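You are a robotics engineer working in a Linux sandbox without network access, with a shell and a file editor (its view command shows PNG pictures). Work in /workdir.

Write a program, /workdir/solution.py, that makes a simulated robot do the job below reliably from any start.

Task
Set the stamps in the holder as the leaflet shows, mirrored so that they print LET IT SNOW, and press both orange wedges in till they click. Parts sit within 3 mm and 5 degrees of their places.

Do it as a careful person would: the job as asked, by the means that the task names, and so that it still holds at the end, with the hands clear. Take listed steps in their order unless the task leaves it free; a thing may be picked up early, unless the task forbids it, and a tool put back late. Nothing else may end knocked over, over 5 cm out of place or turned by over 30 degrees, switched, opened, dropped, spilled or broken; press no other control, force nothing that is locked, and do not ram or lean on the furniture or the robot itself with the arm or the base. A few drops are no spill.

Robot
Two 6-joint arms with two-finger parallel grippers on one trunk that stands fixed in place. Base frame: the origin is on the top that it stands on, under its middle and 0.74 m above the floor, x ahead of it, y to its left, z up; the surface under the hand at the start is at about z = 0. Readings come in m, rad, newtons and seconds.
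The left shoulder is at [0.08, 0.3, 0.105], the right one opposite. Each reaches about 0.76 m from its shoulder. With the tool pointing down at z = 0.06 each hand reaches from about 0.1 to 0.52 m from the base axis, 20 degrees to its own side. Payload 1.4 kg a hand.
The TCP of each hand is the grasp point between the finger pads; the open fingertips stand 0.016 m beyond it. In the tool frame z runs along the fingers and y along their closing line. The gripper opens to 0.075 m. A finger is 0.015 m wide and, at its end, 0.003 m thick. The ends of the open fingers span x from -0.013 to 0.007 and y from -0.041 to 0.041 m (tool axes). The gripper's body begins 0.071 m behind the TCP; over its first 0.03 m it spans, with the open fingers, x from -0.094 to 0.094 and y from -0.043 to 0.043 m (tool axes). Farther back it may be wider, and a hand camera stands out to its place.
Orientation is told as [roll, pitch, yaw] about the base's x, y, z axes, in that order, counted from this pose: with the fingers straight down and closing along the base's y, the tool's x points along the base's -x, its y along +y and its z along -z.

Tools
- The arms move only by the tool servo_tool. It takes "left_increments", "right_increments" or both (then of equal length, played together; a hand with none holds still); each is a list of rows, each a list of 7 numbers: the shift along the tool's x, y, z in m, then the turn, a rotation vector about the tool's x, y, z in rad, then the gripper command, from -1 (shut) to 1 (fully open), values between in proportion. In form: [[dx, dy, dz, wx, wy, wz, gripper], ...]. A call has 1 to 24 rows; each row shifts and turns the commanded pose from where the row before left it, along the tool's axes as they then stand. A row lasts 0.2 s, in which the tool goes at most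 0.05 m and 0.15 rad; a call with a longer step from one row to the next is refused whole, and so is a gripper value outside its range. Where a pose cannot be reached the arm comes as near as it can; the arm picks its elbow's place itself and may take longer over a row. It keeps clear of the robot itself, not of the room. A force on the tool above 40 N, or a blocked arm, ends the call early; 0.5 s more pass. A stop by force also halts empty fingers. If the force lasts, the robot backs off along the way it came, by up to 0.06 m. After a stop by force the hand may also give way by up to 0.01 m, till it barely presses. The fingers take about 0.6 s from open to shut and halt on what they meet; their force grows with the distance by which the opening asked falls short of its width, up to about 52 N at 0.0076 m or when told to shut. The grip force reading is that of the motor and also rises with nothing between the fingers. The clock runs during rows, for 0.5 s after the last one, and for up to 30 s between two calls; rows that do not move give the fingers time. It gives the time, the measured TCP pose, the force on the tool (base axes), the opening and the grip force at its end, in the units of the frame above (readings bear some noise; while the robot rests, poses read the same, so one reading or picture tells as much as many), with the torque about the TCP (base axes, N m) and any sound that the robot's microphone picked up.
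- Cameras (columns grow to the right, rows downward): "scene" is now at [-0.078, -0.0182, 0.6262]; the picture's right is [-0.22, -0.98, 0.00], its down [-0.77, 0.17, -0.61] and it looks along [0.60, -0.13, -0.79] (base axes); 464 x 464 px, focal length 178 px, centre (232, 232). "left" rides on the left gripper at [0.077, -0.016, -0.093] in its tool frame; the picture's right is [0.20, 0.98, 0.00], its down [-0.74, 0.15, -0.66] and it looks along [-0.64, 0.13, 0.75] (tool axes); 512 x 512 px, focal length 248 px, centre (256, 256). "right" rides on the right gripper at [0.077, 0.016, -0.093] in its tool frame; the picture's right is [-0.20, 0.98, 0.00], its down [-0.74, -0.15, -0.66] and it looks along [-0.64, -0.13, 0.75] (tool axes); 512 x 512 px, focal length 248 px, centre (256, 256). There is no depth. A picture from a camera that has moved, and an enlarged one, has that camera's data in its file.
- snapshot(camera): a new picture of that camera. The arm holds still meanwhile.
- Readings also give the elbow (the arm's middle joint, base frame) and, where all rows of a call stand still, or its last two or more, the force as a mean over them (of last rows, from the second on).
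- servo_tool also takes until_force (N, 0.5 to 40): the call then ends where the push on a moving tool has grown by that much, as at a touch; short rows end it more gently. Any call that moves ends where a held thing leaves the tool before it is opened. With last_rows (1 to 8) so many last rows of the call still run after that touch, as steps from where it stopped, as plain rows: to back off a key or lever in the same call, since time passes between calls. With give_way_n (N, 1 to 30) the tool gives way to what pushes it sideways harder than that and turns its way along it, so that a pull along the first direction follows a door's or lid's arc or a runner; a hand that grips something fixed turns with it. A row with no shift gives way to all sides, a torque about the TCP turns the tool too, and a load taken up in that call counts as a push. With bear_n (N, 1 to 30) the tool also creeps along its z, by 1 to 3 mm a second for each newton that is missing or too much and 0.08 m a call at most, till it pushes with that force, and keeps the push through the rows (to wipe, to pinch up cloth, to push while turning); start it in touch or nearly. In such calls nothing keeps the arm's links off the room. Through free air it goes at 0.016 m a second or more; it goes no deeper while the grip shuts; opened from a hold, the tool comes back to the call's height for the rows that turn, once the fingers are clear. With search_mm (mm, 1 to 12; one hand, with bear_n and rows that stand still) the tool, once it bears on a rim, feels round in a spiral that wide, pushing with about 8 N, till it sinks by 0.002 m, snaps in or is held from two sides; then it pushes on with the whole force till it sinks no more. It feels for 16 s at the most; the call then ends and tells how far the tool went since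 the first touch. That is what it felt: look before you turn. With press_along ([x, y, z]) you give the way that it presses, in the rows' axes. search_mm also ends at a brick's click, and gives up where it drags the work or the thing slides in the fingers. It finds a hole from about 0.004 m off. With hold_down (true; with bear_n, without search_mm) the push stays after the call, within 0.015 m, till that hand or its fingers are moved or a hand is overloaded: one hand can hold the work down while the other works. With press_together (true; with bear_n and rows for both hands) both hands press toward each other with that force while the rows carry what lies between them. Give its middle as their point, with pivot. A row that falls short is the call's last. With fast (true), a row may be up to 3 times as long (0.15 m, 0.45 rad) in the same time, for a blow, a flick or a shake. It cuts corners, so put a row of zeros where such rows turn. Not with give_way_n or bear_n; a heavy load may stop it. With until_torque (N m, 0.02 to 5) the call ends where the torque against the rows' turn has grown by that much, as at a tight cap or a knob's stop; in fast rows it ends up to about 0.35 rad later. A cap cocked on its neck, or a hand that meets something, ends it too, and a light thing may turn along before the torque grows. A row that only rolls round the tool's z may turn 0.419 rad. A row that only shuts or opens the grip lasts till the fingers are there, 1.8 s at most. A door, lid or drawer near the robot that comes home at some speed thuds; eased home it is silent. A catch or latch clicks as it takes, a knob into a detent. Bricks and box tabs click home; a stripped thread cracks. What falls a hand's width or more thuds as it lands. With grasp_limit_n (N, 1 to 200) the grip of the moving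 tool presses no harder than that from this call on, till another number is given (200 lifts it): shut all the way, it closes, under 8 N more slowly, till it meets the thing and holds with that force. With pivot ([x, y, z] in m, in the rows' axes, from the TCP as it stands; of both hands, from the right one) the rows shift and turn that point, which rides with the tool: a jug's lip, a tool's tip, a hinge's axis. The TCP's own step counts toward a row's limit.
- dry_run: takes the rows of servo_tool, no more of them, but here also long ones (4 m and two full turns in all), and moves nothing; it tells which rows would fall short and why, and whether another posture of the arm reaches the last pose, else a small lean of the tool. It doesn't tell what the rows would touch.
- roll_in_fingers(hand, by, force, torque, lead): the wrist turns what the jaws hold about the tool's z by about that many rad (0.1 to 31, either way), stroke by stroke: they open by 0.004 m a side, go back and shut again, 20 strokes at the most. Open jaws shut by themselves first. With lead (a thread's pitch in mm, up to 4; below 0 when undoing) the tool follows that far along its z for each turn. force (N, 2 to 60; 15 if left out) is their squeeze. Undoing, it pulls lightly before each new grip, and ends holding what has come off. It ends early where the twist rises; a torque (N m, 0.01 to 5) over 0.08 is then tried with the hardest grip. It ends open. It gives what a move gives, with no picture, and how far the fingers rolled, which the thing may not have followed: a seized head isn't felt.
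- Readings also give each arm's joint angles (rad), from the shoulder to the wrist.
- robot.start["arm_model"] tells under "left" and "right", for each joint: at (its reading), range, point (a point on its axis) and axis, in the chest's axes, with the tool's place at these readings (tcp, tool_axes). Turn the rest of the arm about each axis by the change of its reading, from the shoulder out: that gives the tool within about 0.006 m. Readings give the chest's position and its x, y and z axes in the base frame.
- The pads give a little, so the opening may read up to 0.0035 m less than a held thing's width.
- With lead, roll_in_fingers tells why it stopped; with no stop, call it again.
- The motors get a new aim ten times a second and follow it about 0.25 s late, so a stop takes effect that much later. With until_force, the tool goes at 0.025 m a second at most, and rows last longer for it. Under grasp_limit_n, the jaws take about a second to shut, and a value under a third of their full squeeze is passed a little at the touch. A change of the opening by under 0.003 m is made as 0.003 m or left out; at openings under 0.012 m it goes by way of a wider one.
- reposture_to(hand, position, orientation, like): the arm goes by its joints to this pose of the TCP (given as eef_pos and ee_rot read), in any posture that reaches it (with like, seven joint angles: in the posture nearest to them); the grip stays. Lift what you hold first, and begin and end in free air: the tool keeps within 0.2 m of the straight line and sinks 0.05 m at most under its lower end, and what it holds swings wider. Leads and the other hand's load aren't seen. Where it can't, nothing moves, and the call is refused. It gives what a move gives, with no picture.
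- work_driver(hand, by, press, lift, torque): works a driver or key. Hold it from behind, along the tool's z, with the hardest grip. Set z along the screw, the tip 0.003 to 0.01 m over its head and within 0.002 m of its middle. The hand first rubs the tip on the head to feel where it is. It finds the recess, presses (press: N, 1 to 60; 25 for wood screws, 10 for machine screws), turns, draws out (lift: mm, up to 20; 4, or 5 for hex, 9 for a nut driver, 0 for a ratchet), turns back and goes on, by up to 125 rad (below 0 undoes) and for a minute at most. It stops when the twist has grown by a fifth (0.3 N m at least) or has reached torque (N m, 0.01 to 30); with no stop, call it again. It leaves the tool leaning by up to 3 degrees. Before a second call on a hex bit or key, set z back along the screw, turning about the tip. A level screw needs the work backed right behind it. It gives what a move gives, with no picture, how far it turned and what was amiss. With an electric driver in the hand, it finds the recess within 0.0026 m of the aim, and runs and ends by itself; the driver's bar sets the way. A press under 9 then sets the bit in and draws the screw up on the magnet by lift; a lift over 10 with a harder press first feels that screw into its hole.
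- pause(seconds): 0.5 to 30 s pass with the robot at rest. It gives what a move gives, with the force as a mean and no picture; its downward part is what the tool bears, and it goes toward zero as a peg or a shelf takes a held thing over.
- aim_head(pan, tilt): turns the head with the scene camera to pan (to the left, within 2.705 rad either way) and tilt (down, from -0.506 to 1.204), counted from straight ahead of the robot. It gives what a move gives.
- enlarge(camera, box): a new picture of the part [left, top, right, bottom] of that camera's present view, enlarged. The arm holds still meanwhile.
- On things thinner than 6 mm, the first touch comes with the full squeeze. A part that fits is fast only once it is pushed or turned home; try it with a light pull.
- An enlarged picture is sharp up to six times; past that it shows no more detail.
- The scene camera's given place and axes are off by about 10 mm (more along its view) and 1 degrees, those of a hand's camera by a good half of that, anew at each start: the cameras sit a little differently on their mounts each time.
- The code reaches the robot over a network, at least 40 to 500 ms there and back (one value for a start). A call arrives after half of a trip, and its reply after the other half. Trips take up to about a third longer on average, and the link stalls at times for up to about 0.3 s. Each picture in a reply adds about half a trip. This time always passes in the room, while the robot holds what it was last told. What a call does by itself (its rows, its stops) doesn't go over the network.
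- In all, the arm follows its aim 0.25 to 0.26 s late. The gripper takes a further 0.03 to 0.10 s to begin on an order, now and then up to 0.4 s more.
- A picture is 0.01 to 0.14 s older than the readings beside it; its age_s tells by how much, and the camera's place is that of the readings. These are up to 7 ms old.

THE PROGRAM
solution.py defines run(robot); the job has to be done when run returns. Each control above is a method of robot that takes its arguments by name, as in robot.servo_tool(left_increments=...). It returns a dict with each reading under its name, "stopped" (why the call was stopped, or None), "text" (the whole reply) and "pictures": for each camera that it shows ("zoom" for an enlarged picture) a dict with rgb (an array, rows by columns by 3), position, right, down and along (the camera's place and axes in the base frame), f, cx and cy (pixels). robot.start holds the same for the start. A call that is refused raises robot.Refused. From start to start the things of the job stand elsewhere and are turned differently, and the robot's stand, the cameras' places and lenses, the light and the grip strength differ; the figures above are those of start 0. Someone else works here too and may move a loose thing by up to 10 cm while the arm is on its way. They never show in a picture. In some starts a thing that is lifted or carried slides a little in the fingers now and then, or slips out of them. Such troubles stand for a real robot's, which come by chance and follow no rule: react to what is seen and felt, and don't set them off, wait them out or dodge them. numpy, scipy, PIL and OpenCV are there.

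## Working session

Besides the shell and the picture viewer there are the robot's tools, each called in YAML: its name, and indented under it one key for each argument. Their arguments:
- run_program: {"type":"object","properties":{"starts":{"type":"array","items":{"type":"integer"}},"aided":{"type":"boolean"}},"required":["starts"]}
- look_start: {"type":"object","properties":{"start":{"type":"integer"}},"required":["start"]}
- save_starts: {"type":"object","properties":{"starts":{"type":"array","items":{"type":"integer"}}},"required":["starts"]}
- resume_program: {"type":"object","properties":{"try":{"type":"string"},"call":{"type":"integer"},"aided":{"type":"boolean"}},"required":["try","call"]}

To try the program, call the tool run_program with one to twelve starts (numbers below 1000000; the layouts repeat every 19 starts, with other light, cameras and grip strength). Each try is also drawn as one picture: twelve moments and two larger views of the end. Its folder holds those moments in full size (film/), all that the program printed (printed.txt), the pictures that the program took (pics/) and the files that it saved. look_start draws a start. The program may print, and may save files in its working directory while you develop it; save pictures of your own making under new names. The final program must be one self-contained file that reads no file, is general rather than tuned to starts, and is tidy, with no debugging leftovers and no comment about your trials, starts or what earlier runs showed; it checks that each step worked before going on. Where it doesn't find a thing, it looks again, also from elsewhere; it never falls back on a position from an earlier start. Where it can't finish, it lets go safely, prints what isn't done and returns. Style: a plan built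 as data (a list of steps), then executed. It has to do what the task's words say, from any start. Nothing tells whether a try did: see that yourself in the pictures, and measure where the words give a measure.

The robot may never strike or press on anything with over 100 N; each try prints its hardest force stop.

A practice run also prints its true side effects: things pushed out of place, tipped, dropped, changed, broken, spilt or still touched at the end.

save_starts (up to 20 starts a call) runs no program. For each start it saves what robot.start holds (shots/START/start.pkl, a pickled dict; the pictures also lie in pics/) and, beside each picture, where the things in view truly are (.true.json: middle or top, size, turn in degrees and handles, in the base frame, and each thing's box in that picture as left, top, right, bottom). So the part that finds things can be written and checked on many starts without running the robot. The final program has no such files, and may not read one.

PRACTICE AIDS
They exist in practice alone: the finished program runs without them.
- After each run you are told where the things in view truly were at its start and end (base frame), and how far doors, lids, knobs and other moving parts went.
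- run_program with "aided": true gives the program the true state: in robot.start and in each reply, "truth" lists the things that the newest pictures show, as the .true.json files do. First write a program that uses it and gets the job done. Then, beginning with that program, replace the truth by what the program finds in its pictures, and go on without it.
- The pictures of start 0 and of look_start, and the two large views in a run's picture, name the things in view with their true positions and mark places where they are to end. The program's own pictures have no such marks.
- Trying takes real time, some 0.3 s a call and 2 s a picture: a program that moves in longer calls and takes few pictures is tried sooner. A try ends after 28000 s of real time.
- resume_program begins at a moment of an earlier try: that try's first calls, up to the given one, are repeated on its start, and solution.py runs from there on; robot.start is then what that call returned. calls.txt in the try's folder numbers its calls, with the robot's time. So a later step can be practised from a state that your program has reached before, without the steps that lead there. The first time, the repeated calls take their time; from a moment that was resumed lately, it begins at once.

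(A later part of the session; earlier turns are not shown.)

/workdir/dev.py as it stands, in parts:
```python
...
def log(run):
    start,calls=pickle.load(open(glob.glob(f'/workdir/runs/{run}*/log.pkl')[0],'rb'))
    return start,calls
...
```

run_program:
  starts: [314,315,316,317,318,319,320,321,322,403,405,411]

```text
start 314: the program ran to its end; ended at 990 s after 572 calls; force stops 0; side effects: none; picture: runs/029_start314/film.png
truly, at the start (base frame, m): letter l stamp middle [0.305, 0.133, 0.021], turned 26.0 degrees; letter e stamp middle [0.151, -0.222, 0.013], turned -85.0 degrees; letter t stamp middle [0.362, -0.406, 0.021], turned -96.0 degrees; snowflake peg stamp middle [0.298, 0.247, 0.021], turned -125.0 degrees; letter i stamp middle [0.159, -0.164, 0.017], turned 47.0 degrees; letter t stamp middle [0.443, 0.069, 0.021], turned 126.0 degrees; snowflake peg stamp middle [0.249, 0.17, 0.021], turned -6.0 degrees; letter s stamp middle [0.419, 0.184, 0.021], turned 161.0 degrees; letter n stamp middle [0.306, -0.323, 0.021], turned 117.0 degrees; letter o stamp middle [0.143, 0.11, 0.013], turned -159.0 degrees; letter w stamp middle [0.428, -0.25, 0.021], turned -13.0 degrees; snowflake peg stamp middle [0.248, -0.276, 0.021], turned -64.0 degrees; locking wedge middle [0.411, 0.001, 0.017], turned 40.0 degrees; locking wedge middle [0.363, -0.281, 0.017], turned 104.0 degrees; snowflake t-shirt middle [0.283, 0.429, 0.032], its own corners (two of the hem, then the upper outer ends) [[0.204, 0.425, 0.001], [0.276, 0.433, 0.001], [0.332, 0.331, 0.001], [0.228, 0.506, 0.001]], the middle of its top edge [0.367, 0.406, 0.005], 20% lying open; green project board middle [0.345, -0.07, 0.004], turned -90.0 degrees
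truly, at the end (base frame, m): letter l stamp middle [0.328, -0.14, 0.03], turned -90.0 degrees; letter e stamp middle [0.328, -0.116, 0.03], turned -90.0 degrees; letter t stamp middle [0.328, -0.02, 0.03], turned -90.0 degrees; snowflake peg stamp middle [0.282, -0.019, 0.03], turned -90.0 degrees; letter i stamp middle [0.328, -0.044, 0.03], turned 90.0 degrees; letter t stamp middle [0.328, -0.092, 0.03], turned -90.0 degrees; snowflake peg stamp middle [0.282, -0.14, 0.03], turned -90.0 degrees; letter s stamp middle [0.282, -0.116, 0.03], turned -90.0 degrees; letter n stamp middle [0.282, -0.092, 0.03], turned -90.0 degrees; letter o stamp middle [0.282, -0.068, 0.03], turned -90.0 degrees; letter w stamp middle [0.282, -0.044, 0.03], turned -90.0 degrees; snowflake peg stamp middle [0.328, -0.068, 0.03], turned -90.0 degrees; locking wedge middle [0.328, 0.002, 0.029], turned 90.0 degrees; locking wedge middle [0.282, 0.002, 0.029], turned -90.0 degrees
Done: both rows are set and both wedges have clicked.

start 315: the program ran to its end; ended at 1271 s after 654 calls; force stops 0; side effects: none; picture: runs/029_start315/film.png
truly, at the start (base frame, m): letter l stamp middle [0.375, 0.269, 0.021], turned -97.0 degrees; letter e stamp middle [0.11, -0.043, 0.017], turned -76.0 degrees; letter t stamp middle [0.322, -0.278, 0.021], turned 62.0 degrees; snowflake peg stamp middle [0.195, 0.344, 0.021], turned 9.0 degrees; letter i stamp middle [0.022, -0.151, 0.013], turned -1.0 degrees; letter t stamp middle [0.438, 0.16, 0.021], turned 127.0 degrees; snowflake peg stamp middle [0.241, 0.291, 0.021], turned -45.0 degrees; letter s stamp middle [0.319, 0.251, 0.021], turned 178.0 degrees; letter n stamp middle [0.398, -0.192, 0.021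], turned -178.0 degrees; letter o stamp middle [0.178, -0.1, 0.021], turned 7.0 degrees; letter w stamp middle [0.429, -0.092, 0.021], turned -167.0 degrees; snowflake peg stamp middle [0.144, -0.309, 0.021], turned 62.0 degrees; locking wedge middle [0.435, 0.046, 0.017], turned 12.0 degrees; locking wedge middle [0.349, 0.022, 0.017], turned -147.0 degrees; snowflake t-shirt middle [0.233, 0.529, 0.032], its own corners (two of the hem, then the upper outer ends) [[0.154, 0.525, 0.001], [0.226, 0.533, 0.001], [0.282, 0.431, 0.001], [0.178, 0.606, 0.001]], the middle of its top edge [0.317, 0.506, 0.005], 20% lying open; greeting leaflet middle [0.577, 0.044, 0.133], turned -92.0 degrees
truly, at the end (base frame, m): letter l stamp middle [0.278, -0.04, 0.03], turned -90.0 degrees; letter e stamp middle [0.278, -0.016, 0.03], turned -90.0 degrees; letter t stamp middle [0.278, 0.008, 0.03], turned -90.0 degrees; snowflake peg stamp middle [0.232, -0.04, 0.03], turned 90.0 degrees; letter i stamp middle [0.278, 0.056, 0.03], turned -90.0 degrees; letter t stamp middle [0.278, 0.081, 0.03], turned -90.0 degrees; snowflake peg stamp middle [0.278, 0.032, 0.03], turned 90.0 degrees; letter s stamp middle [0.232, -0.016, 0.03], turned -90.0 degrees; letter n stamp middle [0.232, 0.008, 0.03], turned -90.0 degrees; letter o stamp middle [0.232, 0.032, 0.03], turned 90.0 degrees; letter w stamp middle [0.232, 0.056, 0.03], turned -90.0 degrees; snowflake peg stamp middle [0.232, 0.08, 0.03], turned -90.0 degrees; locking wedge middle [0.232, 0.102, 0.029], turned 90.0 degrees; locking wedge middle [0.278, 0.102, 0.029], turned -90.0 degrees; snowflake t-shirt middle [0.233, 0.529, 0.032], its own corners (two of the hem, then the upper outer ends) [[0.154, 0.525, 0.001],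 [0.226, 0.533, 0.001], [0.282, 0.431, 0.001], [0.178, 0.606, 0.001]], the middle of its top edge [0.317, 0.506, 0.005], 20% lying open
Trying again: the part needs another grip.
Trying again: the part needs another grip.
Trying again: stopped in row 7 (right hand): the arm was blocked; the commanded pose is now the measured one.
Trying again: the part is not where it was.
Trying again: a pose was out of reach.
Trying again: the part needs another grip.
Trying again: the part needs another grip.
Trying again: the part needs another grip.
Trying again: the part needs another grip.
Done: both rows are set and both wedges have clicked.

start 316: the program ran to its end; ended at 912 s after 554 calls; force stops 0; side effects: none; picture: runs/029_start316/film.png
truly, at the start (base frame, m): letter l stamp middle [0.321, 0.198, 0.021], turned -158.0 degrees; letter e stamp middle [0.203, -0.287, 0.021], turned -174.0 degrees; letter t stamp middle [0.32, -0.427, 0.021], turned -32.0 degrees; snowflake peg stamp middle [0.275, 0.135, 0.021], turned -140.0 degrees; letter t stamp middle [0.442, -0.111, 0.021], turned 32.0 degrees; snowflake peg stamp middle [0.268, 0.036, 0.021], turned 61.0 degrees; letter s stamp middle [0.37, 0.2, 0.021], turned -155.0 degrees; letter n stamp middle [0.386, -0.353, 0.021], turned -55.0 degrees; letter o stamp middle [0.144, 0.081, 0.012], turned -59.0 degrees; letter w stamp middle [0.387, -0.025, 0.021], turned 121.0 degrees; snowflake peg stamp middle [0.188, -0.19, 0.021], turned -20.0 degrees; locking wedge middle [0.465, -0.224, 0.017], turned 133.0 degrees; locking wedge middle [0.334, -0.28, 0.017], turned -96.0 degrees; snowflake t-shirt middle [0.283, 0.379, 0.032], its own corners (two of the hem, then the upper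 outer ends) [[0.204, 0.375, 0.001], [0.276, 0.383, 0.001], [0.332, 0.281, 0.001], [0.228, 0.456, 0.001]], the middle of its top edge [0.367, 0.356, 0.005], 20% lying open; green project board middle [0.345, -0.12, 0.004], turned -90.0 degrees; stamp holder middle [0.305, -0.12, 0.018], turned -90.0 degrees
truly, at the end (base frame, m): letter l stamp middle [0.328, -0.19, 0.03], turned -90.0 degrees; letter e stamp middle [0.328, -0.166, 0.03], turned -90.0 degrees; letter t stamp middle [0.328, -0.07, 0.03], turned -90.0 degrees; snowflake peg stamp middle [0.282, -0.07, 0.03], turned -90.0 degrees; letter i stamp middle [0.328, -0.094, 0.03], turned 90.0 degrees; letter t stamp middle [0.328, -0.142, 0.03], turned -90.0 degrees; snowflake peg stamp middle [0.282, -0.19, 0.03], turned 90.0 degrees; letter s stamp middle [0.282, -0.166, 0.03], turned -90.0 degrees; letter n stamp middle [0.282, -0.142, 0.03], turned 90.0 degrees; letter o stamp middle [0.282, -0.118, 0.03], turned 90.0 degrees; letter w stamp middle [0.282, -0.094, 0.03], turned -90.0 degrees; snowflake peg stamp middle [0.328, -0.118, 0.03], turned -90.0 degrees; locking wedge middle [0.328, -0.047, 0.029], turned -91.0 degrees; locking wedge middle [0.282, -0.047, 0.029], turned -91.0 degrees; snowflake t-shirt middle [0.283, 0.379, 0.032], its own corners (two of the hem, then the upper outer ends) [[0.204, 0.375, 0.001], [0.276, 0.383, 0.001], [0.332, 0.281, 0.001], [0.228, 0.456, 0.001]], the middle of its top edge [0.367, 0.356, 0.005], 20% lying open
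Done: both rows are set and both wedges have clicked.

start 317: the program ran to its end; ended at 838 s after 479 calls; force stops 0; side effects: none; picture: runs/029_start317/film.png
truly, at the start (base frame, m): letter l stamp middle [0.318, -0.05, 0.021], turned -147.0 degrees; letter t stamp middle [0.383, -0.523, 0.021], turned -155.0 degrees; snowflake peg stamp middle [0.252, -0.083, 0.021], turned 54.0 degrees; letter i stamp middle [0.181, -0.288, 0.021], turned 163.0 degrees; letter t stamp middle [0.482, -0.166, 0.021], turned 43.0 degrees; snowflake peg stamp middle [0.158, 0.067, 0.017], turned -55.0 degrees; letter s stamp middle [0.415, 0.008, 0.021], turned -88.0 degrees; letter o stamp middle [0.192, -0.346, 0.021], turned 125.0 degrees; letter w stamp middle [0.393, -0.373, 0.021], turned 3.0 degrees; snowflake peg stamp middle [0.273, -0.36, 0.021], turned 149.0 degrees; locking wedge middle [0.421, -0.293, 0.017], turned -13.0 degrees; locking wedge middle [0.458, -0.215, 0.017], turned -14.0 degrees; snowflake t-shirt middle [0.283, 0.28, 0.032], its own corners (two of the hem, then the upper outer ends) [[0.204, 0.275, 0.001], [0.276, 0.283, 0.001], [0.332, 0.181, 0.001], [0.228, 0.356, 0.001]], the middle of its top edge [0.367, 0.256, 0.005], 20% lying open; green project board middle [0.345, -0.22, 0.004], turned -90.0 degrees; stamp holder middle [0.305, -0.22, 0.018], turned -90.0 degrees; greeting leaflet middle [0.627, -0.219, 0.133], turned -90.0 degrees
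truly, at the end (base frame, m): letter l stamp middle [0.328, -0.29, 0.03], turned -90.0 degrees; letter e stamp middle [0.328, -0.266, 0.03], turned -90.0 degrees; letter t stamp middle [0.328, -0.17, 0.03], turned -90.0 degrees; snowflake peg stamp middle [0.282, -0.29, 0.03], turned 90.0 degrees; letter i stamp middle [0.328, -0.194, 0.03], turned -90.0 degrees; letter t stamp middle [0.328, -0.242, 0.03], turned -90.0 degrees; snowflake peg stamp middle [0.281, -0.17, 0.03], turned -90.0 degrees; letter s stamp middle [0.282, -0.266, 0.03], turned -90.0 degrees; letter n stamp middle [0.282, -0.242, 0.03], turned -90.0 degrees; letter o stamp middle [0.282, -0.218, 0.03], turned -90.0 degrees; letter w stamp middle [0.282, -0.194, 0.03], turned -90.0 degrees; snowflake peg stamp middle [0.327, -0.218, 0.03], turned -90.0 degrees; locking wedge middle [0.328, -0.148, 0.029], turned -88.0 degrees; locking wedge middle [0.282, -0.148, 0.029], turned -91.0 degrees
Trying again: a pose was out of reach.
Done: both rows are set and both wedges have clicked.

start 318: the program ran to its end; ended at 916 s after 474 calls; force stops 0; side effects: none; picture: runs/029_start318/film.png
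truly, at the start (base frame, m): letter l stamp middle [0.278, -0.018, 0.021], turned -90.0 degrees; letter t stamp middle [0.382, -0.448, 0.021], turned 178.0 degrees; snowflake peg stamp middle [0.169, 0.103, 0.021], turned 53.0 degrees; letter t stamp middle [0.417, -0.109, 0.021], turned -127.0 degrees; snowflake peg stamp middle [0.08, 0.051, 0.013], turned 53.0 degrees; letter s stamp middle [0.344, 0.098, 0.021], turned -132.0 degrees; letter n stamp middle [0.401, -0.394, 0.021], turned 148.0 degrees; letter o stamp middle [0.16, 0.052, 0.021], turned -33.0 degrees; letter w stamp middle [0.364, -0.29, 0.021], turned 137.0 degrees; snowflake peg stamp middle [0.234, -0.344, 0.021], turned 152.0 degrees; locking wedge middle [0.346, -0.106, 0.017], turned -101.0 degrees; locking wedge middle [0.318, -0.018, 0.017], turned -10.0 degrees; snowflake t-shirt middle [0.233, 0.329, 0.032], its own corners (two of the hem, then the upper outer ends) [[0.154, 0.325, 0.001], [0.226, 0.333, 0.001], [0.282, 0.231, 0.001], [0.178, 0.406, 0.001]], the middle of its top edge [0.317, 0.306, 0.005], 20% lying open; green project board middle [0.295, -0.17, 0.004], turned -90.0 degrees; greeting leaflet middle [0.57, -0.17, 0.133], turned -90.0 degrees; stamp holder middle [0.255, -0.17, 0.018], turned -90.0 degrees
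truly, at the end (base frame, m): letter l stamp middle [0.278, -0.24, 0.03], turned -90.0 degrees; letter e stamp middle [0.278, -0.216, 0.03], turned -90.0 degrees; letter t stamp middle [0.278, -0.12, 0.03], turned -90.0 degrees; snowflake peg stamp middle [0.232, -0.119, 0.03], turned 90.0 degrees; letter i stamp middle [0.278, -0.144, 0.03], turned 90.0 degrees; letter t stamp middle [0.278, -0.192, 0.03], turned -90.0 degrees; snowflake peg stamp middle [0.232, -0.24, 0.03], turned 90.0 degrees; letter s stamp middle [0.232, -0.216, 0.03], turned -90.0 degrees; letter n stamp middle [0.232, -0.192, 0.03], turned -90.0 degrees; letter o stamp middle [0.232, -0.168, 0.03], turned -90.0 degrees; letter w stamp middle [0.232, -0.143, 0.03], turned -90.0 degrees; snowflake peg stamp middle [0.278, -0.168, 0.03], turned -90.0 degrees; locking wedge middle [0.278, -0.097, 0.029], turned -90.0 degrees; locking wedge middle [0.232, -0.097, 0.029], turned -90.0 degrees; snowflake t-shirt middle [0.233, 0.329, 0.032], its own corners (two of the hem, then the upper outer ends) [[0.154, 0.325, 0.001], [0.226, 0.333, 0.001], [0.282, 0.231, 0.001], [0.178, 0.406, 0.001]], the middle of its top edge [0.317, 0.306, 0.005], 20% lying open
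Trying again: the part needs another grip.
Trying again: the part needs another grip.
Done: both rows are set and both wedges have clicked.

start 319: the program ran to its end; ended at 923 s after 541 calls; force stops 0; side effects: none; picture: runs/029_start319/film.png
truly, at the start (base frame, m): letter l stamp middle [0.328, 0.032, 0.021], turned -90.0 degrees; letter e stamp middle [0.124, -0.248, 0.013], turned 9.0 degrees; letter t stamp middle [0.395, -0.4, 0.021], turned 119.0 degrees; snowflake peg stamp middle [0.184, 0.109, 0.021], turned -69.0 degrees; letter i stamp middle [0.204, -0.183, 0.021], turned -142.0 degrees; letter t stamp middle [0.367, 0.099, 0.021], turned 4.0 degrees; snowflake peg stamp middle [0.278, 0.093, 0.021], turned 177.0 degrees; letter s stamp middle [0.407, 0.204, 0.021], turned -76.0 degrees; letter n stamp middle [0.453, -0.346, 0.021], turned -65.0 degrees; letter o stamp middle [0.177, 0.048, 0.021], turned 172.0 degrees; letter w stamp middle [0.392, -0.112, 0.021], turned 10.0 degrees; locking wedge middle [0.488, -0.071, 0.017], turned -10.0 degrees; locking wedge middle [0.459, -0.218, 0.017], turned -26.0 degrees; snowflake t-shirt middle [0.283, 0.379, 0.032], its own corners (two of the hem, then the upper outer ends) [[0.204, 0.375, 0.001], [0.276, 0.383, 0.001], [0.332, 0.281, 0.001], [0.228, 0.456, 0.001]], the middle of its top edge [0.367, 0.356, 0.005], 20% lying open; green project board middle [0.345, -0.12, 0.004], turned -90.0 degrees; stamp holder middle [0.305, -0.12, 0.018], turned -90.0 degrees
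truly, at the end (base frame, m): letter l stamp middle [0.328, -0.19, 0.03], turned -90.0 degrees; letter e stamp middle [0.328, -0.166, 0.03], turned -90.0 degrees; letter t stamp middle [0.328, -0.07, 0.03], turned -90.0 degrees; snowflake peg stamp middle [0.283, -0.19, 0.03], turned -90.0 degrees; letter i stamp middle [0.328, -0.094, 0.03], turned -90.0 degrees; letter t stamp middle [0.328, -0.142, 0.03], turned -90.0 degrees; snowflake peg stamp middle [0.328, -0.118, 0.03], turned 90.0 degrees; letter s stamp middle [0.282, -0.166, 0.03], turned -90.0 degrees; letter n stamp middle [0.282, -0.142, 0.03], turned 90.0 degrees; letter o stamp middle [0.282, -0.117, 0.03], turned 91.0 degrees; letter w stamp middle [0.282, -0.093, 0.03], turned -89.0 degrees; snowflake peg stamp middle [0.282, -0.069, 0.03], turned 91.0 degrees; locking wedge middle [0.282, -0.047, 0.029], turned -89.0 degrees; locking wedge middle [0.328, -0.047, 0.029], turned 91.0 degrees
Done: both rows are set and both wedges have clicked.

start 320: the program ran to its end; ended at 1130 s after 632 calls; force stops 0; side effects: none; picture: runs/029_start320/film.png
truly, at the start (base frame, m): letter l stamp middle [0.43, 0.104, 0.021], turned -8.0 degrees; letter e stamp middle [0.178, -0.298, 0.021], turned 111.0 degrees; letter t stamp middle [0.42, -0.412, 0.021], turned 162.0 degrees; snowflake peg stamp middle [0.232, 0.086, 0.021], turned -53.0 degrees; letter t stamp middle [0.486, 0.012, 0.021], turned -166.0 degrees; snowflake peg stamp middle [0.142, 0.189, 0.012], turned -91.0 degrees; letter s stamp middle [0.379, 0.171, 0.021], turned 121.0 degrees; letter n stamp middle [0.334, -0.449, 0.021], turned -129.0 degrees; letter o stamp middle [0.283, 0.014, 0.021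], turned -131.0 degrees; letter w stamp middle [0.367, -0.283, 0.021], turned 18.0 degrees; snowflake peg stamp middle [0.163, -0.17, 0.018], turned 55.0 degrees; locking wedge middle [0.447, -0.277, 0.017], turned -126.0 degrees; locking wedge middle [0.501, -0.154, 0.017], turned 177.0 degrees; snowflake t-shirt middle [0.283, 0.379, 0.032], its own corners (two of the hem, then the upper outer ends) [[0.204, 0.375, 0.001], [0.276, 0.383, 0.001], [0.332, 0.281, 0.001], [0.228, 0.456, 0.001]], the middle of its top edge [0.367, 0.356, 0.005], 20% lying open; green project board middle [0.345, -0.12, 0.004], turned -90.0 degrees; stamp holder middle [0.305, -0.12, 0.018], turned -90.0 degrees
truly, at the end (base frame, m): letter l stamp middle [0.328, -0.19, 0.03], turned -90.0 degrees; letter e stamp middle [0.328, -0.166, 0.03], turned -90.0 degrees; letter t stamp middle [0.328, -0.07, 0.03], turned -90.0 degrees; snowflake peg stamp middle [0.328, -0.118, 0.03], turned -90.0 degrees; letter i stamp middle [0.328, -0.094, 0.03], turned -90.0 degrees; letter t stamp middle [0.328, -0.142, 0.03], turned -90.0 degrees; snowflake peg stamp middle [0.282, -0.069, 0.03], turned 89.0 degrees; letter s stamp middle [0.282, -0.166, 0.03], turned -90.0 degrees; letter n stamp middle [0.282, -0.142, 0.03], turned -90.0 degrees; letter o stamp middle [0.282, -0.118, 0.03], turned -90.0 degrees; letter w stamp middle [0.282, -0.093, 0.03], turned -91.0 degrees; snowflake peg stamp middle [0.282, -0.19, 0.03], turned 90.0 degrees; locking wedge middle [0.282, -0.048, 0.029], turned 89.0 degrees; locking wedge middle [0.328, -0.047, 0.029], turned 89.0 degrees
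Trying again: the part is not where it was.
Trying again: the part needs another grip.
Trying again: the part needs another grip.
Trying again: the grip missed.
Done: both rows are set and both wedges have clicked.

start 321: the program ran to its end; ended at 1156 s after 594 calls; force stops 0; side effects: none; picture: runs/029_start321/film.png
truly, at the start (base frame, m): letter l stamp middle [0.351, 0.197, 0.021], turned -22.0 degrees; letter t stamp middle [0.336, -0.455, 0.021], turned 10.0 degrees; snowflake peg stamp middle [0.225, 0.146, 0.021], turned -178.0 degrees; letter t stamp middle [0.378, 0.013, 0.021], turned -178.0 degrees; snowflake peg stamp middle [0.149, 0.154, 0.012], turned -101.0 degrees; letter s stamp middle [0.43, 0.159, 0.021], turned -99.0 degrees; letter n stamp middle [0.394, -0.402, 0.021], turned 45.0 degrees; letter o stamp middle [0.179, -0.207, 0.021], turned -81.0 degrees; letter w stamp middle [0.433, -0.038, 0.021], turned 178.0 degrees; snowflake peg stamp middle [0.186, -0.288, 0.021], turned -136.0 degrees; locking wedge middle [0.406, -0.212, 0.017], turned -3.0 degrees; locking wedge middle [0.382, 0.094, 0.017], turned 91.0 degrees; snowflake t-shirt middle [0.283, 0.379, 0.032], its own corners (two of the hem, then the upper outer ends) [[0.204, 0.375, 0.001], [0.276, 0.383, 0.001], [0.332, 0.281, 0.001], [0.228, 0.456, 0.001]], the middle of its top edge [0.367, 0.356, 0.005], 20% lying open; green project board middle [0.345, -0.12, 0.004], turned -90.0 degrees; stamp holder middle [0.305, -0.12, 0.018], turned -90.0 degrees; greeting leaflet middle [0.628, -0.053, 0.133], turned -90.0 degrees
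truly, at the end (base frame, m): letter l stamp middle [0.328, -0.19, 0.03], turned -90.0 degrees; letter e stamp middle [0.328, -0.166, 0.03], turned -90.0 degrees; letter t stamp middle [0.328, -0.07, 0.03], turned -90.0 degrees; snowflake peg stamp middle [0.282, -0.19, 0.03], turned 90.0 degrees; letter i stamp middle [0.328, -0.094, 0.03], turned 90.0 degrees; letter t stamp middle [0.328, -0.142, 0.03], turned -90.0 degrees; snowflake peg stamp middle [0.282, -0.069, 0.03], turned 90.0 degrees; letter s stamp middle [0.282, -0.166, 0.03], turned -90.0 degrees; letter n stamp middle [0.282, -0.142, 0.03], turned 90.0 degrees; letter o stamp middle [0.282, -0.118, 0.03], turned -89.0 degrees; letter w stamp middle [0.282, -0.094, 0.03], turned -89.0 degrees; snowflake peg stamp middle [0.328, -0.118, 0.03], turned -90.0 degrees; locking wedge middle [0.328, -0.047, 0.029], turned -90.0 degrees; locking wedge middle [0.282, -0.047, 0.029], turned -90.0 degrees
Trying again: the part needs another grip.
Done: both rows are set and both wedges have clicked.

start 322: the program ran to its end; ended at 964 s after 564 calls; force stops 0; side effects: none; picture: runs/029_start322/film.png
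truly, at the start (base frame, m): letter l stamp middle [0.328, 0.082, 0.021], turned -90.0 degrees; letter e stamp middle [0.231, -0.208, 0.021], turned 114.0 degrees; letter t stamp middle [0.36, -0.343, 0.021], turned -15.0 degrees; snowflake peg stamp middle [0.146, 0.12, 0.012], turned -7.0 degrees; letter i stamp middle [0.182, -0.31, 0.021], turned -151.0 degrees; letter t stamp middle [0.405, 0.087, 0.021], turned 134.0 degrees; snowflake peg stamp middle [0.235, 0.163, 0.021], turned 73.0 degrees; letter s stamp middle [0.38, 0.172, 0.021], turned 9.0 degrees; letter n stamp middle [0.3, -0.216, 0.021], turned 111.0 degrees; letter o stamp middle [0.234, 0.234, 0.021], turned -67.0 degrees; letter w stamp middle [0.49, -0.164, 0.021], turned -64.0 degrees; snowflake peg stamp middle [0.214, -0.163, 0.021], turned -135.0 degrees; locking wedge middle [0.35, -0.287, 0.017], turned 83.0 degrees; locking wedge middle [0.414, -0.146, 0.017], turned -91.0 degrees; snowflake t-shirt middle [0.283, 0.429, 0.032], its own corners (two of the hem, then the upper outer ends) [[0.204, 0.425, 0.001], [0.276, 0.433, 0.001], [0.332, 0.331, 0.001], [0.228, 0.506, 0.001]], the middle of its top edge [0.367, 0.406, 0.005], 20% lying open; green project board middle [0.345, -0.07, 0.004], turned -90.0 degrees
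truly, at the end (base frame, m): letter l stamp middle [0.328, -0.14, 0.03], turned -90.0 degrees; letter e stamp middle [0.328, -0.116, 0.03], turned -90.0 degrees; letter t stamp middle [0.328, -0.02, 0.03], turned -90.0 degrees; snowflake peg stamp middle [0.282, -0.02, 0.03], turned -90.0 degrees; letter i stamp middle [0.328, -0.044, 0.03], turned -90.0 degrees; letter t stamp middle [0.328, -0.092, 0.03], turned -90.0 degrees; snowflake peg stamp middle [0.328, -0.068, 0.03], turned 90.0 degrees; letter s stamp middle [0.282, -0.116, 0.03], turned -90.0 degrees; letter n stamp middle [0.282, -0.092, 0.03], turned 90.0 degrees; letter o stamp middle [0.282, -0.068, 0.03], turned -90.0 degrees; letter w stamp middle [0.282, -0.044, 0.03], turned -90.0 degrees; snowflake peg stamp middle [0.282, -0.14, 0.03], turned -90.0 degrees; locking wedge middle [0.282, 0.002, 0.029], turned 91.0 degrees; locking wedge middle [0.328, 0.002, 0.029], turned -91.0 degrees; snowflake t-shirt middle [0.283, 0.429, 0.032], its own corners (two of the hem, then the upper outer ends) [[0.204, 0.425, 0.001], [0.276, 0.433, 0.001], [0.332, 0.331, 0.001], [0.228, 0.506, 0.001]], the middle of its top edge [0.367, 0.406, 0.005], 20% lying open
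Done: both rows are set and both wedges have clicked.

start 403: the program ran to its end; ended at 1357 s after 618 calls; force stops 0; side effects: none; picture: runs/029_start403/film.png
truly, at the start (base frame, m): letter l stamp middle [0.328, -0.168, 0.021], turned -90.0 degrees; letter e stamp middle [0.225, -0.543, 0.021], turned -36.0 degrees; letter t stamp middle [0.403, -0.637, 0.021], turned 98.0 degrees; snowflake peg stamp middle [0.212, -0.044, 0.021], turned -137.0 degrees; letter i stamp middle [0.07, -0.424, 0.013], turned -3.0 degrees; letter t stamp middle [0.449, -0.107, 0.021], turned 143.0 degrees; snowflake peg stamp middle [0.279, -0.007, 0.021], turned -85.0 degrees; letter s stamp middle [0.391, 0.046, 0.012], turned -107.0 degrees; letter n stamp middle [0.453, -0.562, 0.021], turned -70.0 degrees; letter o stamp middle [0.156, -0.142, 0.012], turned -121.0 degrees; letter w stamp middle [0.36, -0.489, 0.021], turned 114.0 degrees; snowflake peg stamp middle [0.14, -0.429, 0.013], turned 62.0 degrees; locking wedge middle [0.367, -0.111, 0.017], turned -89.0 degrees; locking wedge middle [0.476, -0.385, 0.017], turned -104.0 degrees; snowflake t-shirt middle [0.283, 0.179, 0.032], its own corners (two of the hem, then the upper outer ends) [[0.204, 0.175, 0.001], [0.276, 0.183, 0.001], [0.332, 0.081, 0.001], [0.228, 0.256, 0.001]], the middle of its top edge [0.367, 0.156, 0.005], 20% lying open; stamp holder middle [0.305, -0.32, 0.018], turned -90.0 degrees
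truly, at the end (base frame, m): letter l stamp middle [0.328, -0.39, 0.03], turned -90.0 degrees; letter e stamp middle [0.328, -0.366, 0.03], turned -90.0 degrees; letter t stamp middle [0.328, -0.27, 0.03], turned -90.0 degrees; snowflake peg stamp middle [0.282, -0.39, 0.03], turned -90.0 degrees; letter i stamp middle [0.328, -0.294, 0.03], turned -90.0 degrees; letter t stamp middle [0.328, -0.342, 0.03], turned -90.0 degrees; snowflake peg stamp middle [0.282, -0.27, 0.03], turned -90.0 degrees; letter s stamp middle [0.282, -0.366, 0.03], turned -90.0 degrees; letter n stamp middle [0.282, -0.342, 0.03], turned 90.0 degrees; letter o stamp middle [0.282, -0.318, 0.03], turned 90.0 degrees; letter w stamp middle [0.282, -0.294, 0.03], turned -90.0 degrees; snowflake peg stamp middle [0.328, -0.318, 0.03], turned -90.0 degrees; locking wedge middle [0.282, -0.247, 0.029], turned 91.0 degrees; locking wedge middle [0.328, -0.247, 0.029], turned 89.0 degrees
Done: both rows are set and both wedges have clicked.

start 405: the program ran to its end; ended at 780 s after 466 calls; force stops 0; side effects: none; picture: runs/029_start405/film.png
truly, at the start (base frame, m): letter l stamp middle [0.447, -0.098, 0.021], turned 9.0 degrees; letter e stamp middle [0.07, -0.496, 0.013], turned 148.0 degrees; letter t stamp middle [0.344, -0.625, 0.021], turned 67.0 degrees; snowflake peg stamp middle [0.193, -0.002, 0.021], turned 100.0 degrees; letter i stamp middle [0.156, -0.382, 0.013], turned -19.0 degrees; letter t stamp middle [0.472, -0.316, 0.021], turned 2.0 degrees; snowflake peg stamp middle [0.215, -0.427, 0.021], turned -55.0 degrees; letter s stamp middle [0.375, -0.039, 0.021], turned 120.0 degrees; letter n stamp middle [0.369, -0.576, 0.021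], turned -65.0 degrees; letter o stamp middle [0.262, -0.091, 0.021], turned -160.0 degrees; letter w stamp middle [0.413, -0.461, 0.021], turned -145.0 degrees; snowflake peg stamp middle [0.148, -0.498, 0.012], turned 113.0 degrees; locking wedge middle [0.354, -0.151, 0.017], turned -107.0 degrees; locking wedge middle [0.432, -0.162, 0.017], turned -7.0 degrees; snowflake t-shirt middle [0.283, 0.179, 0.032], its own corners (two of the hem, then the upper outer ends) [[0.204, 0.175, 0.001], [0.276, 0.183, 0.001], [0.332, 0.081, 0.001], [0.228, 0.256, 0.001]], the middle of its top edge [0.367, 0.156, 0.005], 20% lying open; stamp holder middle [0.305, -0.32, 0.018], turned -90.0 degrees
truly, at the end (base frame, m): letter l stamp middle [0.328, -0.39, 0.03], turned -90.0 degrees; letter e stamp middle [0.328, -0.366, 0.03], turned -90.0 degrees; letter t stamp middle [0.328, -0.27, 0.03], turned -90.0 degrees; snowflake peg stamp middle [0.282, -0.39, 0.03], turned 90.0 degrees; letter i stamp middle [0.328, -0.294, 0.03], turned 90.0 degrees; letter t stamp middle [0.328, -0.342, 0.03], turned -90.0 degrees; snowflake peg stamp middle [0.328, -0.318, 0.03], turned 90.0 degrees; letter s stamp middle [0.282, -0.366, 0.03], turned -90.0 degrees; letter n stamp middle [0.282, -0.342, 0.03], turned 90.0 degrees; letter o stamp middle [0.282, -0.318, 0.03], turned -90.0 degrees; letter w stamp middle [0.282, -0.294, 0.03], turned -90.0 degrees; snowflake peg stamp middle [0.282, -0.27, 0.03], turned 90.0 degrees; locking wedge middle [0.328, -0.247, 0.029], turned -90.0 degrees; locking wedge middle [0.282, -0.247, 0.029], turned 90.0 degrees
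Done: both rows are set and both wedges have clicked.

start 411: the program ran to its end; ended at 1005 s after 556 calls; force stops 0; side effects: none; picture: runs/029_start411/film.png
truly, at the start (base frame, m): letter l stamp middle [0.321, 0.198, 0.021], turned -158.0 degrees; letter e stamp middle [0.203, -0.287, 0.021], turned -174.0 degrees; letter t stamp middle [0.32, -0.427, 0.021], turned -32.0 degrees; snowflake peg stamp middle [0.275, 0.135, 0.021], turned -140.0 degrees; letter t stamp middle [0.442, -0.111, 0.021], turned 32.0 degrees; snowflake peg stamp middle [0.268, 0.036, 0.021], turned 61.0 degrees; letter s stamp middle [0.37, 0.2, 0.021], turned -155.0 degrees; letter n stamp middle [0.386, -0.353, 0.021], turned -55.0 degrees; letter o stamp middle [0.144, 0.081, 0.012], turned -59.0 degrees; letter w stamp middle [0.387, -0.025, 0.021], turned 121.0 degrees; snowflake peg stamp middle [0.188, -0.19, 0.021], turned -20.0 degrees; locking wedge middle [0.465, -0.224, 0.017], turned 133.0 degrees; locking wedge middle [0.334, -0.28, 0.017], turned -96.0 degrees; snowflake t-shirt middle [0.283, 0.379, 0.032], its own corners (two of the hem, then the upper outer ends) [[0.204, 0.375, 0.001], [0.276, 0.383, 0.001], [0.332, 0.281, 0.001], [0.228, 0.456, 0.001]], the middle of its top edge [0.367, 0.356, 0.005], 20% lying open; green project board middle [0.345, -0.12, 0.004], turned -90.0 degrees; stamp holder middle [0.305, -0.12, 0.018], turned -90.0 degrees
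truly, at the end (base frame, m): letter l stamp middle [0.328, -0.19, 0.03], turned -90.0 degrees; letter e stamp middle [0.328, -0.166, 0.03], turned -90.0 degrees; letter t stamp middle [0.328, -0.07, 0.03], turned -90.0 degrees; snowflake peg stamp middle [0.282, -0.07, 0.03], turned -90.0 degrees; letter i stamp middle [0.328, -0.094, 0.03], turned 90.0 degrees; letter t stamp middle [0.328, -0.142, 0.03], turned -90.0 degrees; snowflake peg stamp middle [0.282, -0.19, 0.03], turned 90.0 degrees; letter s stamp middle [0.282, -0.166, 0.03], turned -90.0 degrees; letter n stamp middle [0.282, -0.142, 0.03], turned 90.0 degrees; letter o stamp middle [0.282, -0.118, 0.03], turned 90.0 degrees; letter w stamp middle [0.282, -0.094, 0.03], turned -90.0 degrees; snowflake peg stamp middle [0.328, -0.118, 0.03], turned -90.0 degrees; locking wedge middle [0.282, -0.047, 0.029], turned 91.0 degrees; locking wedge middle [0.328, -0.047, 0.029], turned 90.0 degrees; snowflake t-shirt middle [0.283, 0.379, 0.032], its own corners (two of the hem, then the upper outer ends) [[0.204, 0.375, 0.001], [0.276, 0.383, 0.001], [0.332, 0.281, 0.001], [0.228, 0.456, 0.001]], the middle of its top edge [0.367, 0.356, 0.005], 20% lying open
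Done: both rows are set and both wedges have clicked.
```

```bash
cd /workdir && grep -n "MISHAP" runs/029_start*/notes.txt | cut -c1-170; echo; n=$(grep -n "blocked" runs/029_start315/notes.txt | head -1 | cut -d: -f1); sed -n "$((n-14)),$((n+40))p" runs/029_start315/notes.txt | cut -c1-220
```

```text
runs/029_start315/notes.txt:204:[98] MISHAP the part needs another grip
runs/029_start315/notes.txt:226:[107] MISHAP the part needs another grip
runs/029_start315/notes.txt:485:[248] MISHAP stopped in row 7 (right hand): the arm was blocked; the commanded pose is now the measured one
runs/029_start315/notes.txt:971:[504] MISHAP the part is not where it was
runs/029_start315/notes.txt:993:[513] MISHAP a pose was out of reach
runs/029_start315/notes.txt:1066:[551] MISHAP the part needs another grip
runs/029_start315/notes.txt:1088:[560] MISHAP the part needs another grip
runs/029_start315/notes.txt:1110:[569] MISHAP the part needs another grip
runs/029_start315/notes.txt:1129:[575] MISHAP the part needs another grip
runs/029_start317/notes.txt:474:[228] MISHAP a pose was out of reach
runs/029_start318/notes.txt:444:[215] MISHAP the part needs another grip
runs/029_start318/notes.txt:474:[224] MISHAP the part needs another grip
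runs/029_start320/notes.txt:335:[171] MISHAP the part is not where it was
runs/029_start320/notes.txt:492:[250] MISHAP the part needs another grip
runs/029_start320/notes.txt:957:[501] MISHAP the part needs another grip
runs/029_start320/notes.txt:1086:[570] MISHAP the grip missed
runs/029_start321/notes.txt:1010:[518] MISHAP the part needs another grip

[240]   play right 6 t 487.800 [273.27  61.47  49.44] F [0.2, -0.2, -0.1] w 0.023 stopped in row 5 (right hand): the force on the tool changed by as much as was asked; the commanded pose now lies on the row's line, as fa
[240]   floor [ 1.   -1.23 -0.39  0.2  -0.55 -0.18]
[241]   play right 1 t 488.600 [272.95  60.19  49.19] F [0.2, 1.9, 0.4] w 0.034  
[242]   play right 4 t 489.900 [272.23  59.14  78.84] F [0.3, 0.3, -0.8] w 0.034  
[242]   off [ 1.22  0.7   2.26 -0.12  0.23 -0.12]
[243]   holder 0.984 [-0.07  0.94  1.38  0.53  0.11  0.2 ]
[244]   seated I [0.98 0.22 0.98 0.22] 0.983
[244] ===== set T in row 1
[245]   play right 8 t 492.700 [436.28 138.39  78.73] F [-4.1, -3.5, -1.1] w 0.034  
[246]  part? stamp 1.028 [431.67 160.54  21.71]
[246]   moved [-5.48 -5.89  1.71  0.   -0.   -0.8 ]
[246]   is T [0.92 0.76 0.76] up [ 0. -0.  1.] yaw -233.923
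[246] PICK T left 1.266 [430.14 162.64  39.13] tilt -15.000 skew 0.000
[247]   play right 24 t 501.300 [ 401.36 -588.2   184.32] F [-0.7, 0.7, -1.0] w 0.034  
[248]   play right 18 t 503.100 [ 229.65 -658.02  207.43] F [0.8, -1.2, 2.3] w 0.034 stopped in row 7 (right hand): the arm was blocked; the commanded pose is now the measured one ['the right forearm leant on something, 
[248] MISHAP stopped in row 7 (right hand): the arm was blocked; the commanded pose is now the measured one
[249]   play right 14 t 506.600 [ 351.8  -300.3   237.52] F [2.6, -0.4, 1.3] w 0.034  ['stops so far: 1']
[250]   play right 18 t 510.800 [256.55   8.71 134.31] F [0.4, 0.4, 0.5] w 0.034  ['stops so far: 1']
[251]   seated L [0.99 0.47 0.25 0.44] 0.991
[251]   seated E [0.97 0.51 0.73 0.57] 0.972
[251]   seated T [0.96 0.24 0.66 0.27] 0.957
[251]   seated * [0.81 0.68 0.81 0.68] 0.808
[251]   seated I [0.89 0.21 0.89 0.21] 0.892
[251]  part? wedge 1.038 [343.87  27.71  17.15]
[251]   moved [-0.79  0.   -0.37 -0.    0.6  -0.  ]
[251]   is wedge [0. 0. 0.] up [-0.  1. -0.] yaw 33.521
[251]  part? stamp 0.686 [432.83 167.95  20.  ]
[251] PICK T left 1.326 [428.35 158.12  38.84] tilt -20.000 skew 0.000
[252]   play right 24 t 521.200 [ 116.12 -605.5   214.99] F [1.1, -3.0, 1.3] w 0.034  ['stops so far: 1']
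[253]   play right 11 t 524.000 [-105.5  -537.52  236.22] F [-1.7, -2.0, 1.3] w 0.034  ['stops so far: 1']
[254]   play left 24 t 529.500 [425.84 153.51  76.53] F [-4.3, 2.4, -1.0] w 0.034  ['stops so far: 1']
[255]   play left 3 t 530.700 [426.03 153.52  76.5 ] F [-2.8, 1.0, -0.8] w 0.034  ['stops so far: 1']
[256]  part? stamp 1.074 [428.12 171.6   20.91]
[256]   moved [ 3.65 11.02 -0.8  -0.   -0.    1.43]
[256]   is T [0.96 0.79 0.79] up [-0.  0.  1.] yaw -232.493
[257]   play left 3 t 532.400 [423.09 166.39  61.36] F [2.4, -1.3, 0.5] w 0.034  ['stops so far: 1']
[257]   off [ 3.79 -1.06  1.47 -0.    0.28  0.6 ]
[258]   play left 8 t 534.600 [424.26 168.6   37.82] F [0.8, 0.4, 0.6] w 0.034  ['stops so far: 1']
[258]   off [ 0.81 -0.02 -0.07  0.14  0.1   0.23]
[259]   play left 1 t 535.600 [424.45 168.7   37.43] F [-3.0, 0.6, -0.3] w 0.023  ['stops so far: 1']
[260]   play left 5 t 537.100 [425.21 169.03  74.99] F [0.4, -0.2, -1.3] w 0.023  ['stops so far: 1']
[260]   off [ 0.07 -0.23  2.56 -0.16  0.   -0.1 ]
[261]   held 1.165
[261]   grasp [ 0.33  0.7  19.23] [ 1.2   0.   17.13] [-0.03  0.36  0.  ]
[261] PUT 1.256 [0.39 0.   0.01] -20.000
[262]   play left 24 t 542.800 [392.7    9.45  78.1 ] F [-4.2, 2.1, -0.8] w 0.023  ['stops so far: 1']
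[263]   held 1.301
[263]   grasp [ 0.44  0.66 19.15] [ 0.33  0.7  19.23] [-0.01 -0.29 -0.  ]
[264]   play left 9 t 545.400 [392.43   9.13  48.35] F [0.7, -0.1, 0.4] w 0.023  ['stops so far: 1']
[264]   off [-0.56 -0.16 -1.05  0.16  0.3   0.08]
[265]   play left 11 t 547.600 [392.19   9.44  40.15] F [-2.2, 2.1, -1.4] w 0.023 stopped in row 8 (left hand): the force on the tool changed by as much as was asked; the commanded pose now lies on the row's line, as far
[265]   landed [-0.69 -0.52 -1.86  0.16  0.3   0.08]
[266]   play left 1 t 548.600 [392.23   8.56  40.62] F [-2.9, 2.1, -0.1] w 0.034  ['stops so far: 1']
[267]   play left 4 t 550.000 [392.08   9.07  70.16] F [-0.5, 0.5, -1.1] w 0.034  ['stops so far: 1']
[267]   off [ 1.17 -0.36  2.2  -0.09 -0.23  0.04]
```

```bash
cd /workdir && cat dev.py | head -40; python3 - <<'EOF'
from dev import *
st,calls=log('029_start315')
np.set_printoptions(precision=3,suppress=True,linewidth=200)
for n in (245,247,248,249,252,253):
    name,k,r=calls[n-1]
    print('-----',n,name,{a:(len(b) if isinstance(b,list) else b) for a,b in k.items()})
    print('\n'.join(l for l in r['text'].split('\n') if not l.startswith(('left','chest','head'))))
print(np.array(calls[247][1]['right_increments']))
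EOF
grep -l "leant\|blocked" runs/*/notes.txt; grep -h "leant\|blocked" runs/*/notes.txt | cut -c1-330 | head -20
```

```text
import glob,pickle,types,sys,numpy as np,cv2
np.set_printoptions(precision=2,suppress=True,linewidth=180)
def load(extra=(),quiet=False,src='src'):
    m=types.ModuleType('prog')
    for f in sorted(glob.glob(f'/workdir/{src}/[a-e]_*.py'))+list(extra): exec(compile(open(f).read(),f,'exec'),m.__dict__)
    if not hasattr(m,'run'): m.run=None
    exec(open('/workdir/devhead.py').read(),m.__dict__)
    if quiet: m.dbg=lambda *a:None
    return m
def log(run):
    start,calls=pickle.load(open(glob.glob(f'/workdir/runs/{run}*/log.pkl')[0],'rb'))
    return start,calls
def unpack(r):
    if 'pictures' not in r: return r
    return {**r,'pictures':{c:{**p,'rgb':cv2.imdecode(p['rgb'],1)} for c,p in r['pictures'].items()}}
class End(BaseException): pass
class Replay:
    class Refused(Exception): pass
    def __init__(s,run,m,stop=None): s.start,s.calls=log(run); s.i=0; s.m=m; s.stop=stop or len(s.calls)
    def __getattr__(s,name):
        def call(**k):
            if s.i>=s.stop: raise End('end of log')
            n,kk,r=s.calls[s.i]; s.i+=1; s.m._calls.append(0)
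            if n!=name: raise End(f'diverged at {s.i}: {name} vs {n}')
            if 'refused' in r: raise s.Refused(r['refused'])
            return unpack(r)
        return call
def draw(m,view,rgb,solid,pose,col=(0,255,255),k=1):
    for g in solid.edges(view,pose):
        for u in view.pixels(m.carry(pose,g[0])): cv2.circle(rgb,(int(u[0]*k),int(u[1]*k)),1,col,-1)
def sheet(ims,cols,out,size=None):
    if size: ims=[cv2.resize(i,(size,size),interpolation=cv2.INTER_AREA) for i in ims]
    ims=list(ims)+[0*ims[0]]*(-len(ims)%cols)
    cv2.imwrite(out,np.vstack([np.hstack(ims[i:i+cols]) for i in range(0,len(ims),cols)])[...,::-1])
----- 245 servo_tool {'right_increments': 8}
t: 492.7
right_eef_pos: [0.4422, 0.1471, 0.0879]
right_ee_rot: [-0.077, -0.723, 1.65]
right_wrist_force: [-4.1, -3.5, -1.1]
right_mean force: [-4.17, -3.89, -0.84]
right_moment: [0.02, 0.01, -0.02]
right_gripper_width: 0.0341
right_finger_force: 0.1
right_joint angles: [0.778, 0.986, 0.0, 0.614, 0.969, 1.1, -0.7]
right_elbow: [0.231, -0.1311, 0.251]
right joints allow a turn about the tool's z of: [0.349, -1.222]
----- 247 servo_tool {'right_increments': 24}
t: 501.3
right_eef_pos: [0.4085, -0.5938, 0.1912]
right_ee_rot: [0.038, -0.525, -0.36]
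right_wrist_force: [-0.7, 0.7, -1.0]
right_moment: [0.0, 0.0, -0.01]
right_gripper_width: 0.0341
right_finger_force: 0.1
right_joint angles: [-0.752, 0.492, 0.0, 0.976, 1.197, 1.34, -0.347]
right_elbow: [0.1661, -0.3991, 0.338]
right joints allow a turn about the tool's z of: [2.443, -1.745]
----- 248 servo_tool {'right_increments': 18}
t: 503.1
right_eef_pos: [0.2334, -0.6658, 0.2136]
right_ee_rot: [0.033, -0.468, -0.894]
right_wrist_force: [0.8, -1.2, 2.3]
right_moment: [0.03, 0.04, -0.01]
right_gripper_width: 0.0341
right_finger_force: 0.0
right_joint angles: [-1.164, 0.332, 0.0, 1.1, 1.267, 1.419, -0.244]
right_elbow: [0.1017, -0.3971, 0.355]
right joints allow a turn about the tool's z of: [2.269, -1.745]
the right forearm leant on something, up to 27 N
stops so far: 1
stopped in row 7 (right hand): the arm was blocked; the commanded pose is now the measured one
----- 249 servo_tool {'right_increments': 14}
t: 506.6
right_eef_pos: [0.3596, -0.3007, 0.2425]
right_ee_rot: [0.002, -0.396, 0.005]
right_wrist_force: [2.6, -0.4, 1.3]
right_mean force: [2.15, -0.01, 1.69]
right_moment: [0.05, -0.05, 0.06]
right_gripper_width: 0.0341
right_finger_force: 0.1
right_joint angles: [-0.003, 0.007, 0.0, 1.344, 1.395, 1.566, -0.009]
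right_elbow: [0.082, -0.3001, 0.369]
right joints allow a turn about the tool's z of: [2.094, -2.094]
stops so far: 1
----- 252 servo_tool {'right_increments': 24}
t: 521.2
right_eef_pos: [0.1174, -0.6137, 0.2197]
right_ee_rot: [-0.04, -0.337, -1.153]
right_wrist_force: [1.1, -3.0, 1.3]
right_moment: [0.0, 0.01, -0.03]
right_gripper_width: 0.0341
right_finger_force: 0.1
right_joint angles: [-1.379, 0.096, 0.0, 1.339, 1.37, 1.536, -0.211]
right_elbow: [0.0689, -0.3441, 0.368]
right joints allow a turn about the tool's z of: [2.443, -1.92]
stops so far: 1
----- 253 servo_tool {'right_increments': 11}
t: 524.0
right_eef_pos: [-0.1103, -0.5437, 0.2412]
right_ee_rot: [0.002, -0.396, -2.178]
right_wrist_force: [-1.7, -2.0, 1.3]
right_mean force: [-1.47, -1.39, 0.97]
right_moment: [0.0, 0.03, 0.01]
right_gripper_width: 0.0341
right_finger_force: 0.0
right_joint angles: [-2.182, -0.005, 0.0, 1.361, 1.389, 1.569, -0.003]
right_elbow: [0.0492, -0.3147, 0.3689]
right joints allow a turn about the tool's z of: [2.094, -2.094]
stops so far: 1
[[ 0.017 -0.032 -0.016  0.053  0.006  0.094 -0.093]
 [ 0.017 -0.033 -0.016  0.053  0.006  0.096 -0.093]
 [ 0.017 -0.033 -0.015  0.054  0.006  0.098 -0.093]
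 [ 0.016 -0.033 -0.015  0.054  0.006  0.1   -0.093]
 [ 0.016 -0.033 -0.014  0.055  0.006  0.103 -0.093]
 [ 0.016 -0.034 -0.014  0.055  0.006  0.105 -0.093]
 [ 0.016 -0.034 -0.013  0.056  0.006  0.108 -0.093]
 [ 0.015 -0.034 -0.013  0.057  0.006  0.111 -0.093]
 [ 0.015 -0.035 -0.012  0.058  0.006  0.114 -0.093]
 [ 0.015 -0.035 -0.012  0.058  0.006  0.116 -0.093]
 [ 0.014 -0.034 -0.011  0.057  0.006  0.116 -0.093]
 [ 0.014 -0.033 -0.01   0.056  0.006  0.117 -0.093]
 [ 0.013 -0.033 -0.009  0.056  0.006  0.117 -0.093]
 [ 0.012 -0.032 -0.008  0.055  0.006  0.117 -0.093]
 [ 0.012 -0.031 -0.007  0.055  0.006  0.117 -0.093]
 [ 0.     0.     0.     0.     0.     0.    -0.093]
 [ 0.     0.    -0.    -0.     0.    -0.    -0.093]
 [ 0.     0.     0.     0.     0.     0.    -0.093]]
runs/029_start315/notes.txt
[248]   play right 18 t 503.100 [ 229.65 -658.02  207.43] F [0.8, -1.2, 2.3] w 0.034 stopped in row 7 (right hand): the arm was blocked; the commanded pose is now the measured one ['the right forearm leant on something, up to 27 N', 'stops so far: 1', 'stopped in row 7 (right hand): the arm was blocked; the commanded pose is now
[248] MISHAP stopped in row 7 (right hand): the arm was blocked; the commanded pose is now the measured one
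```

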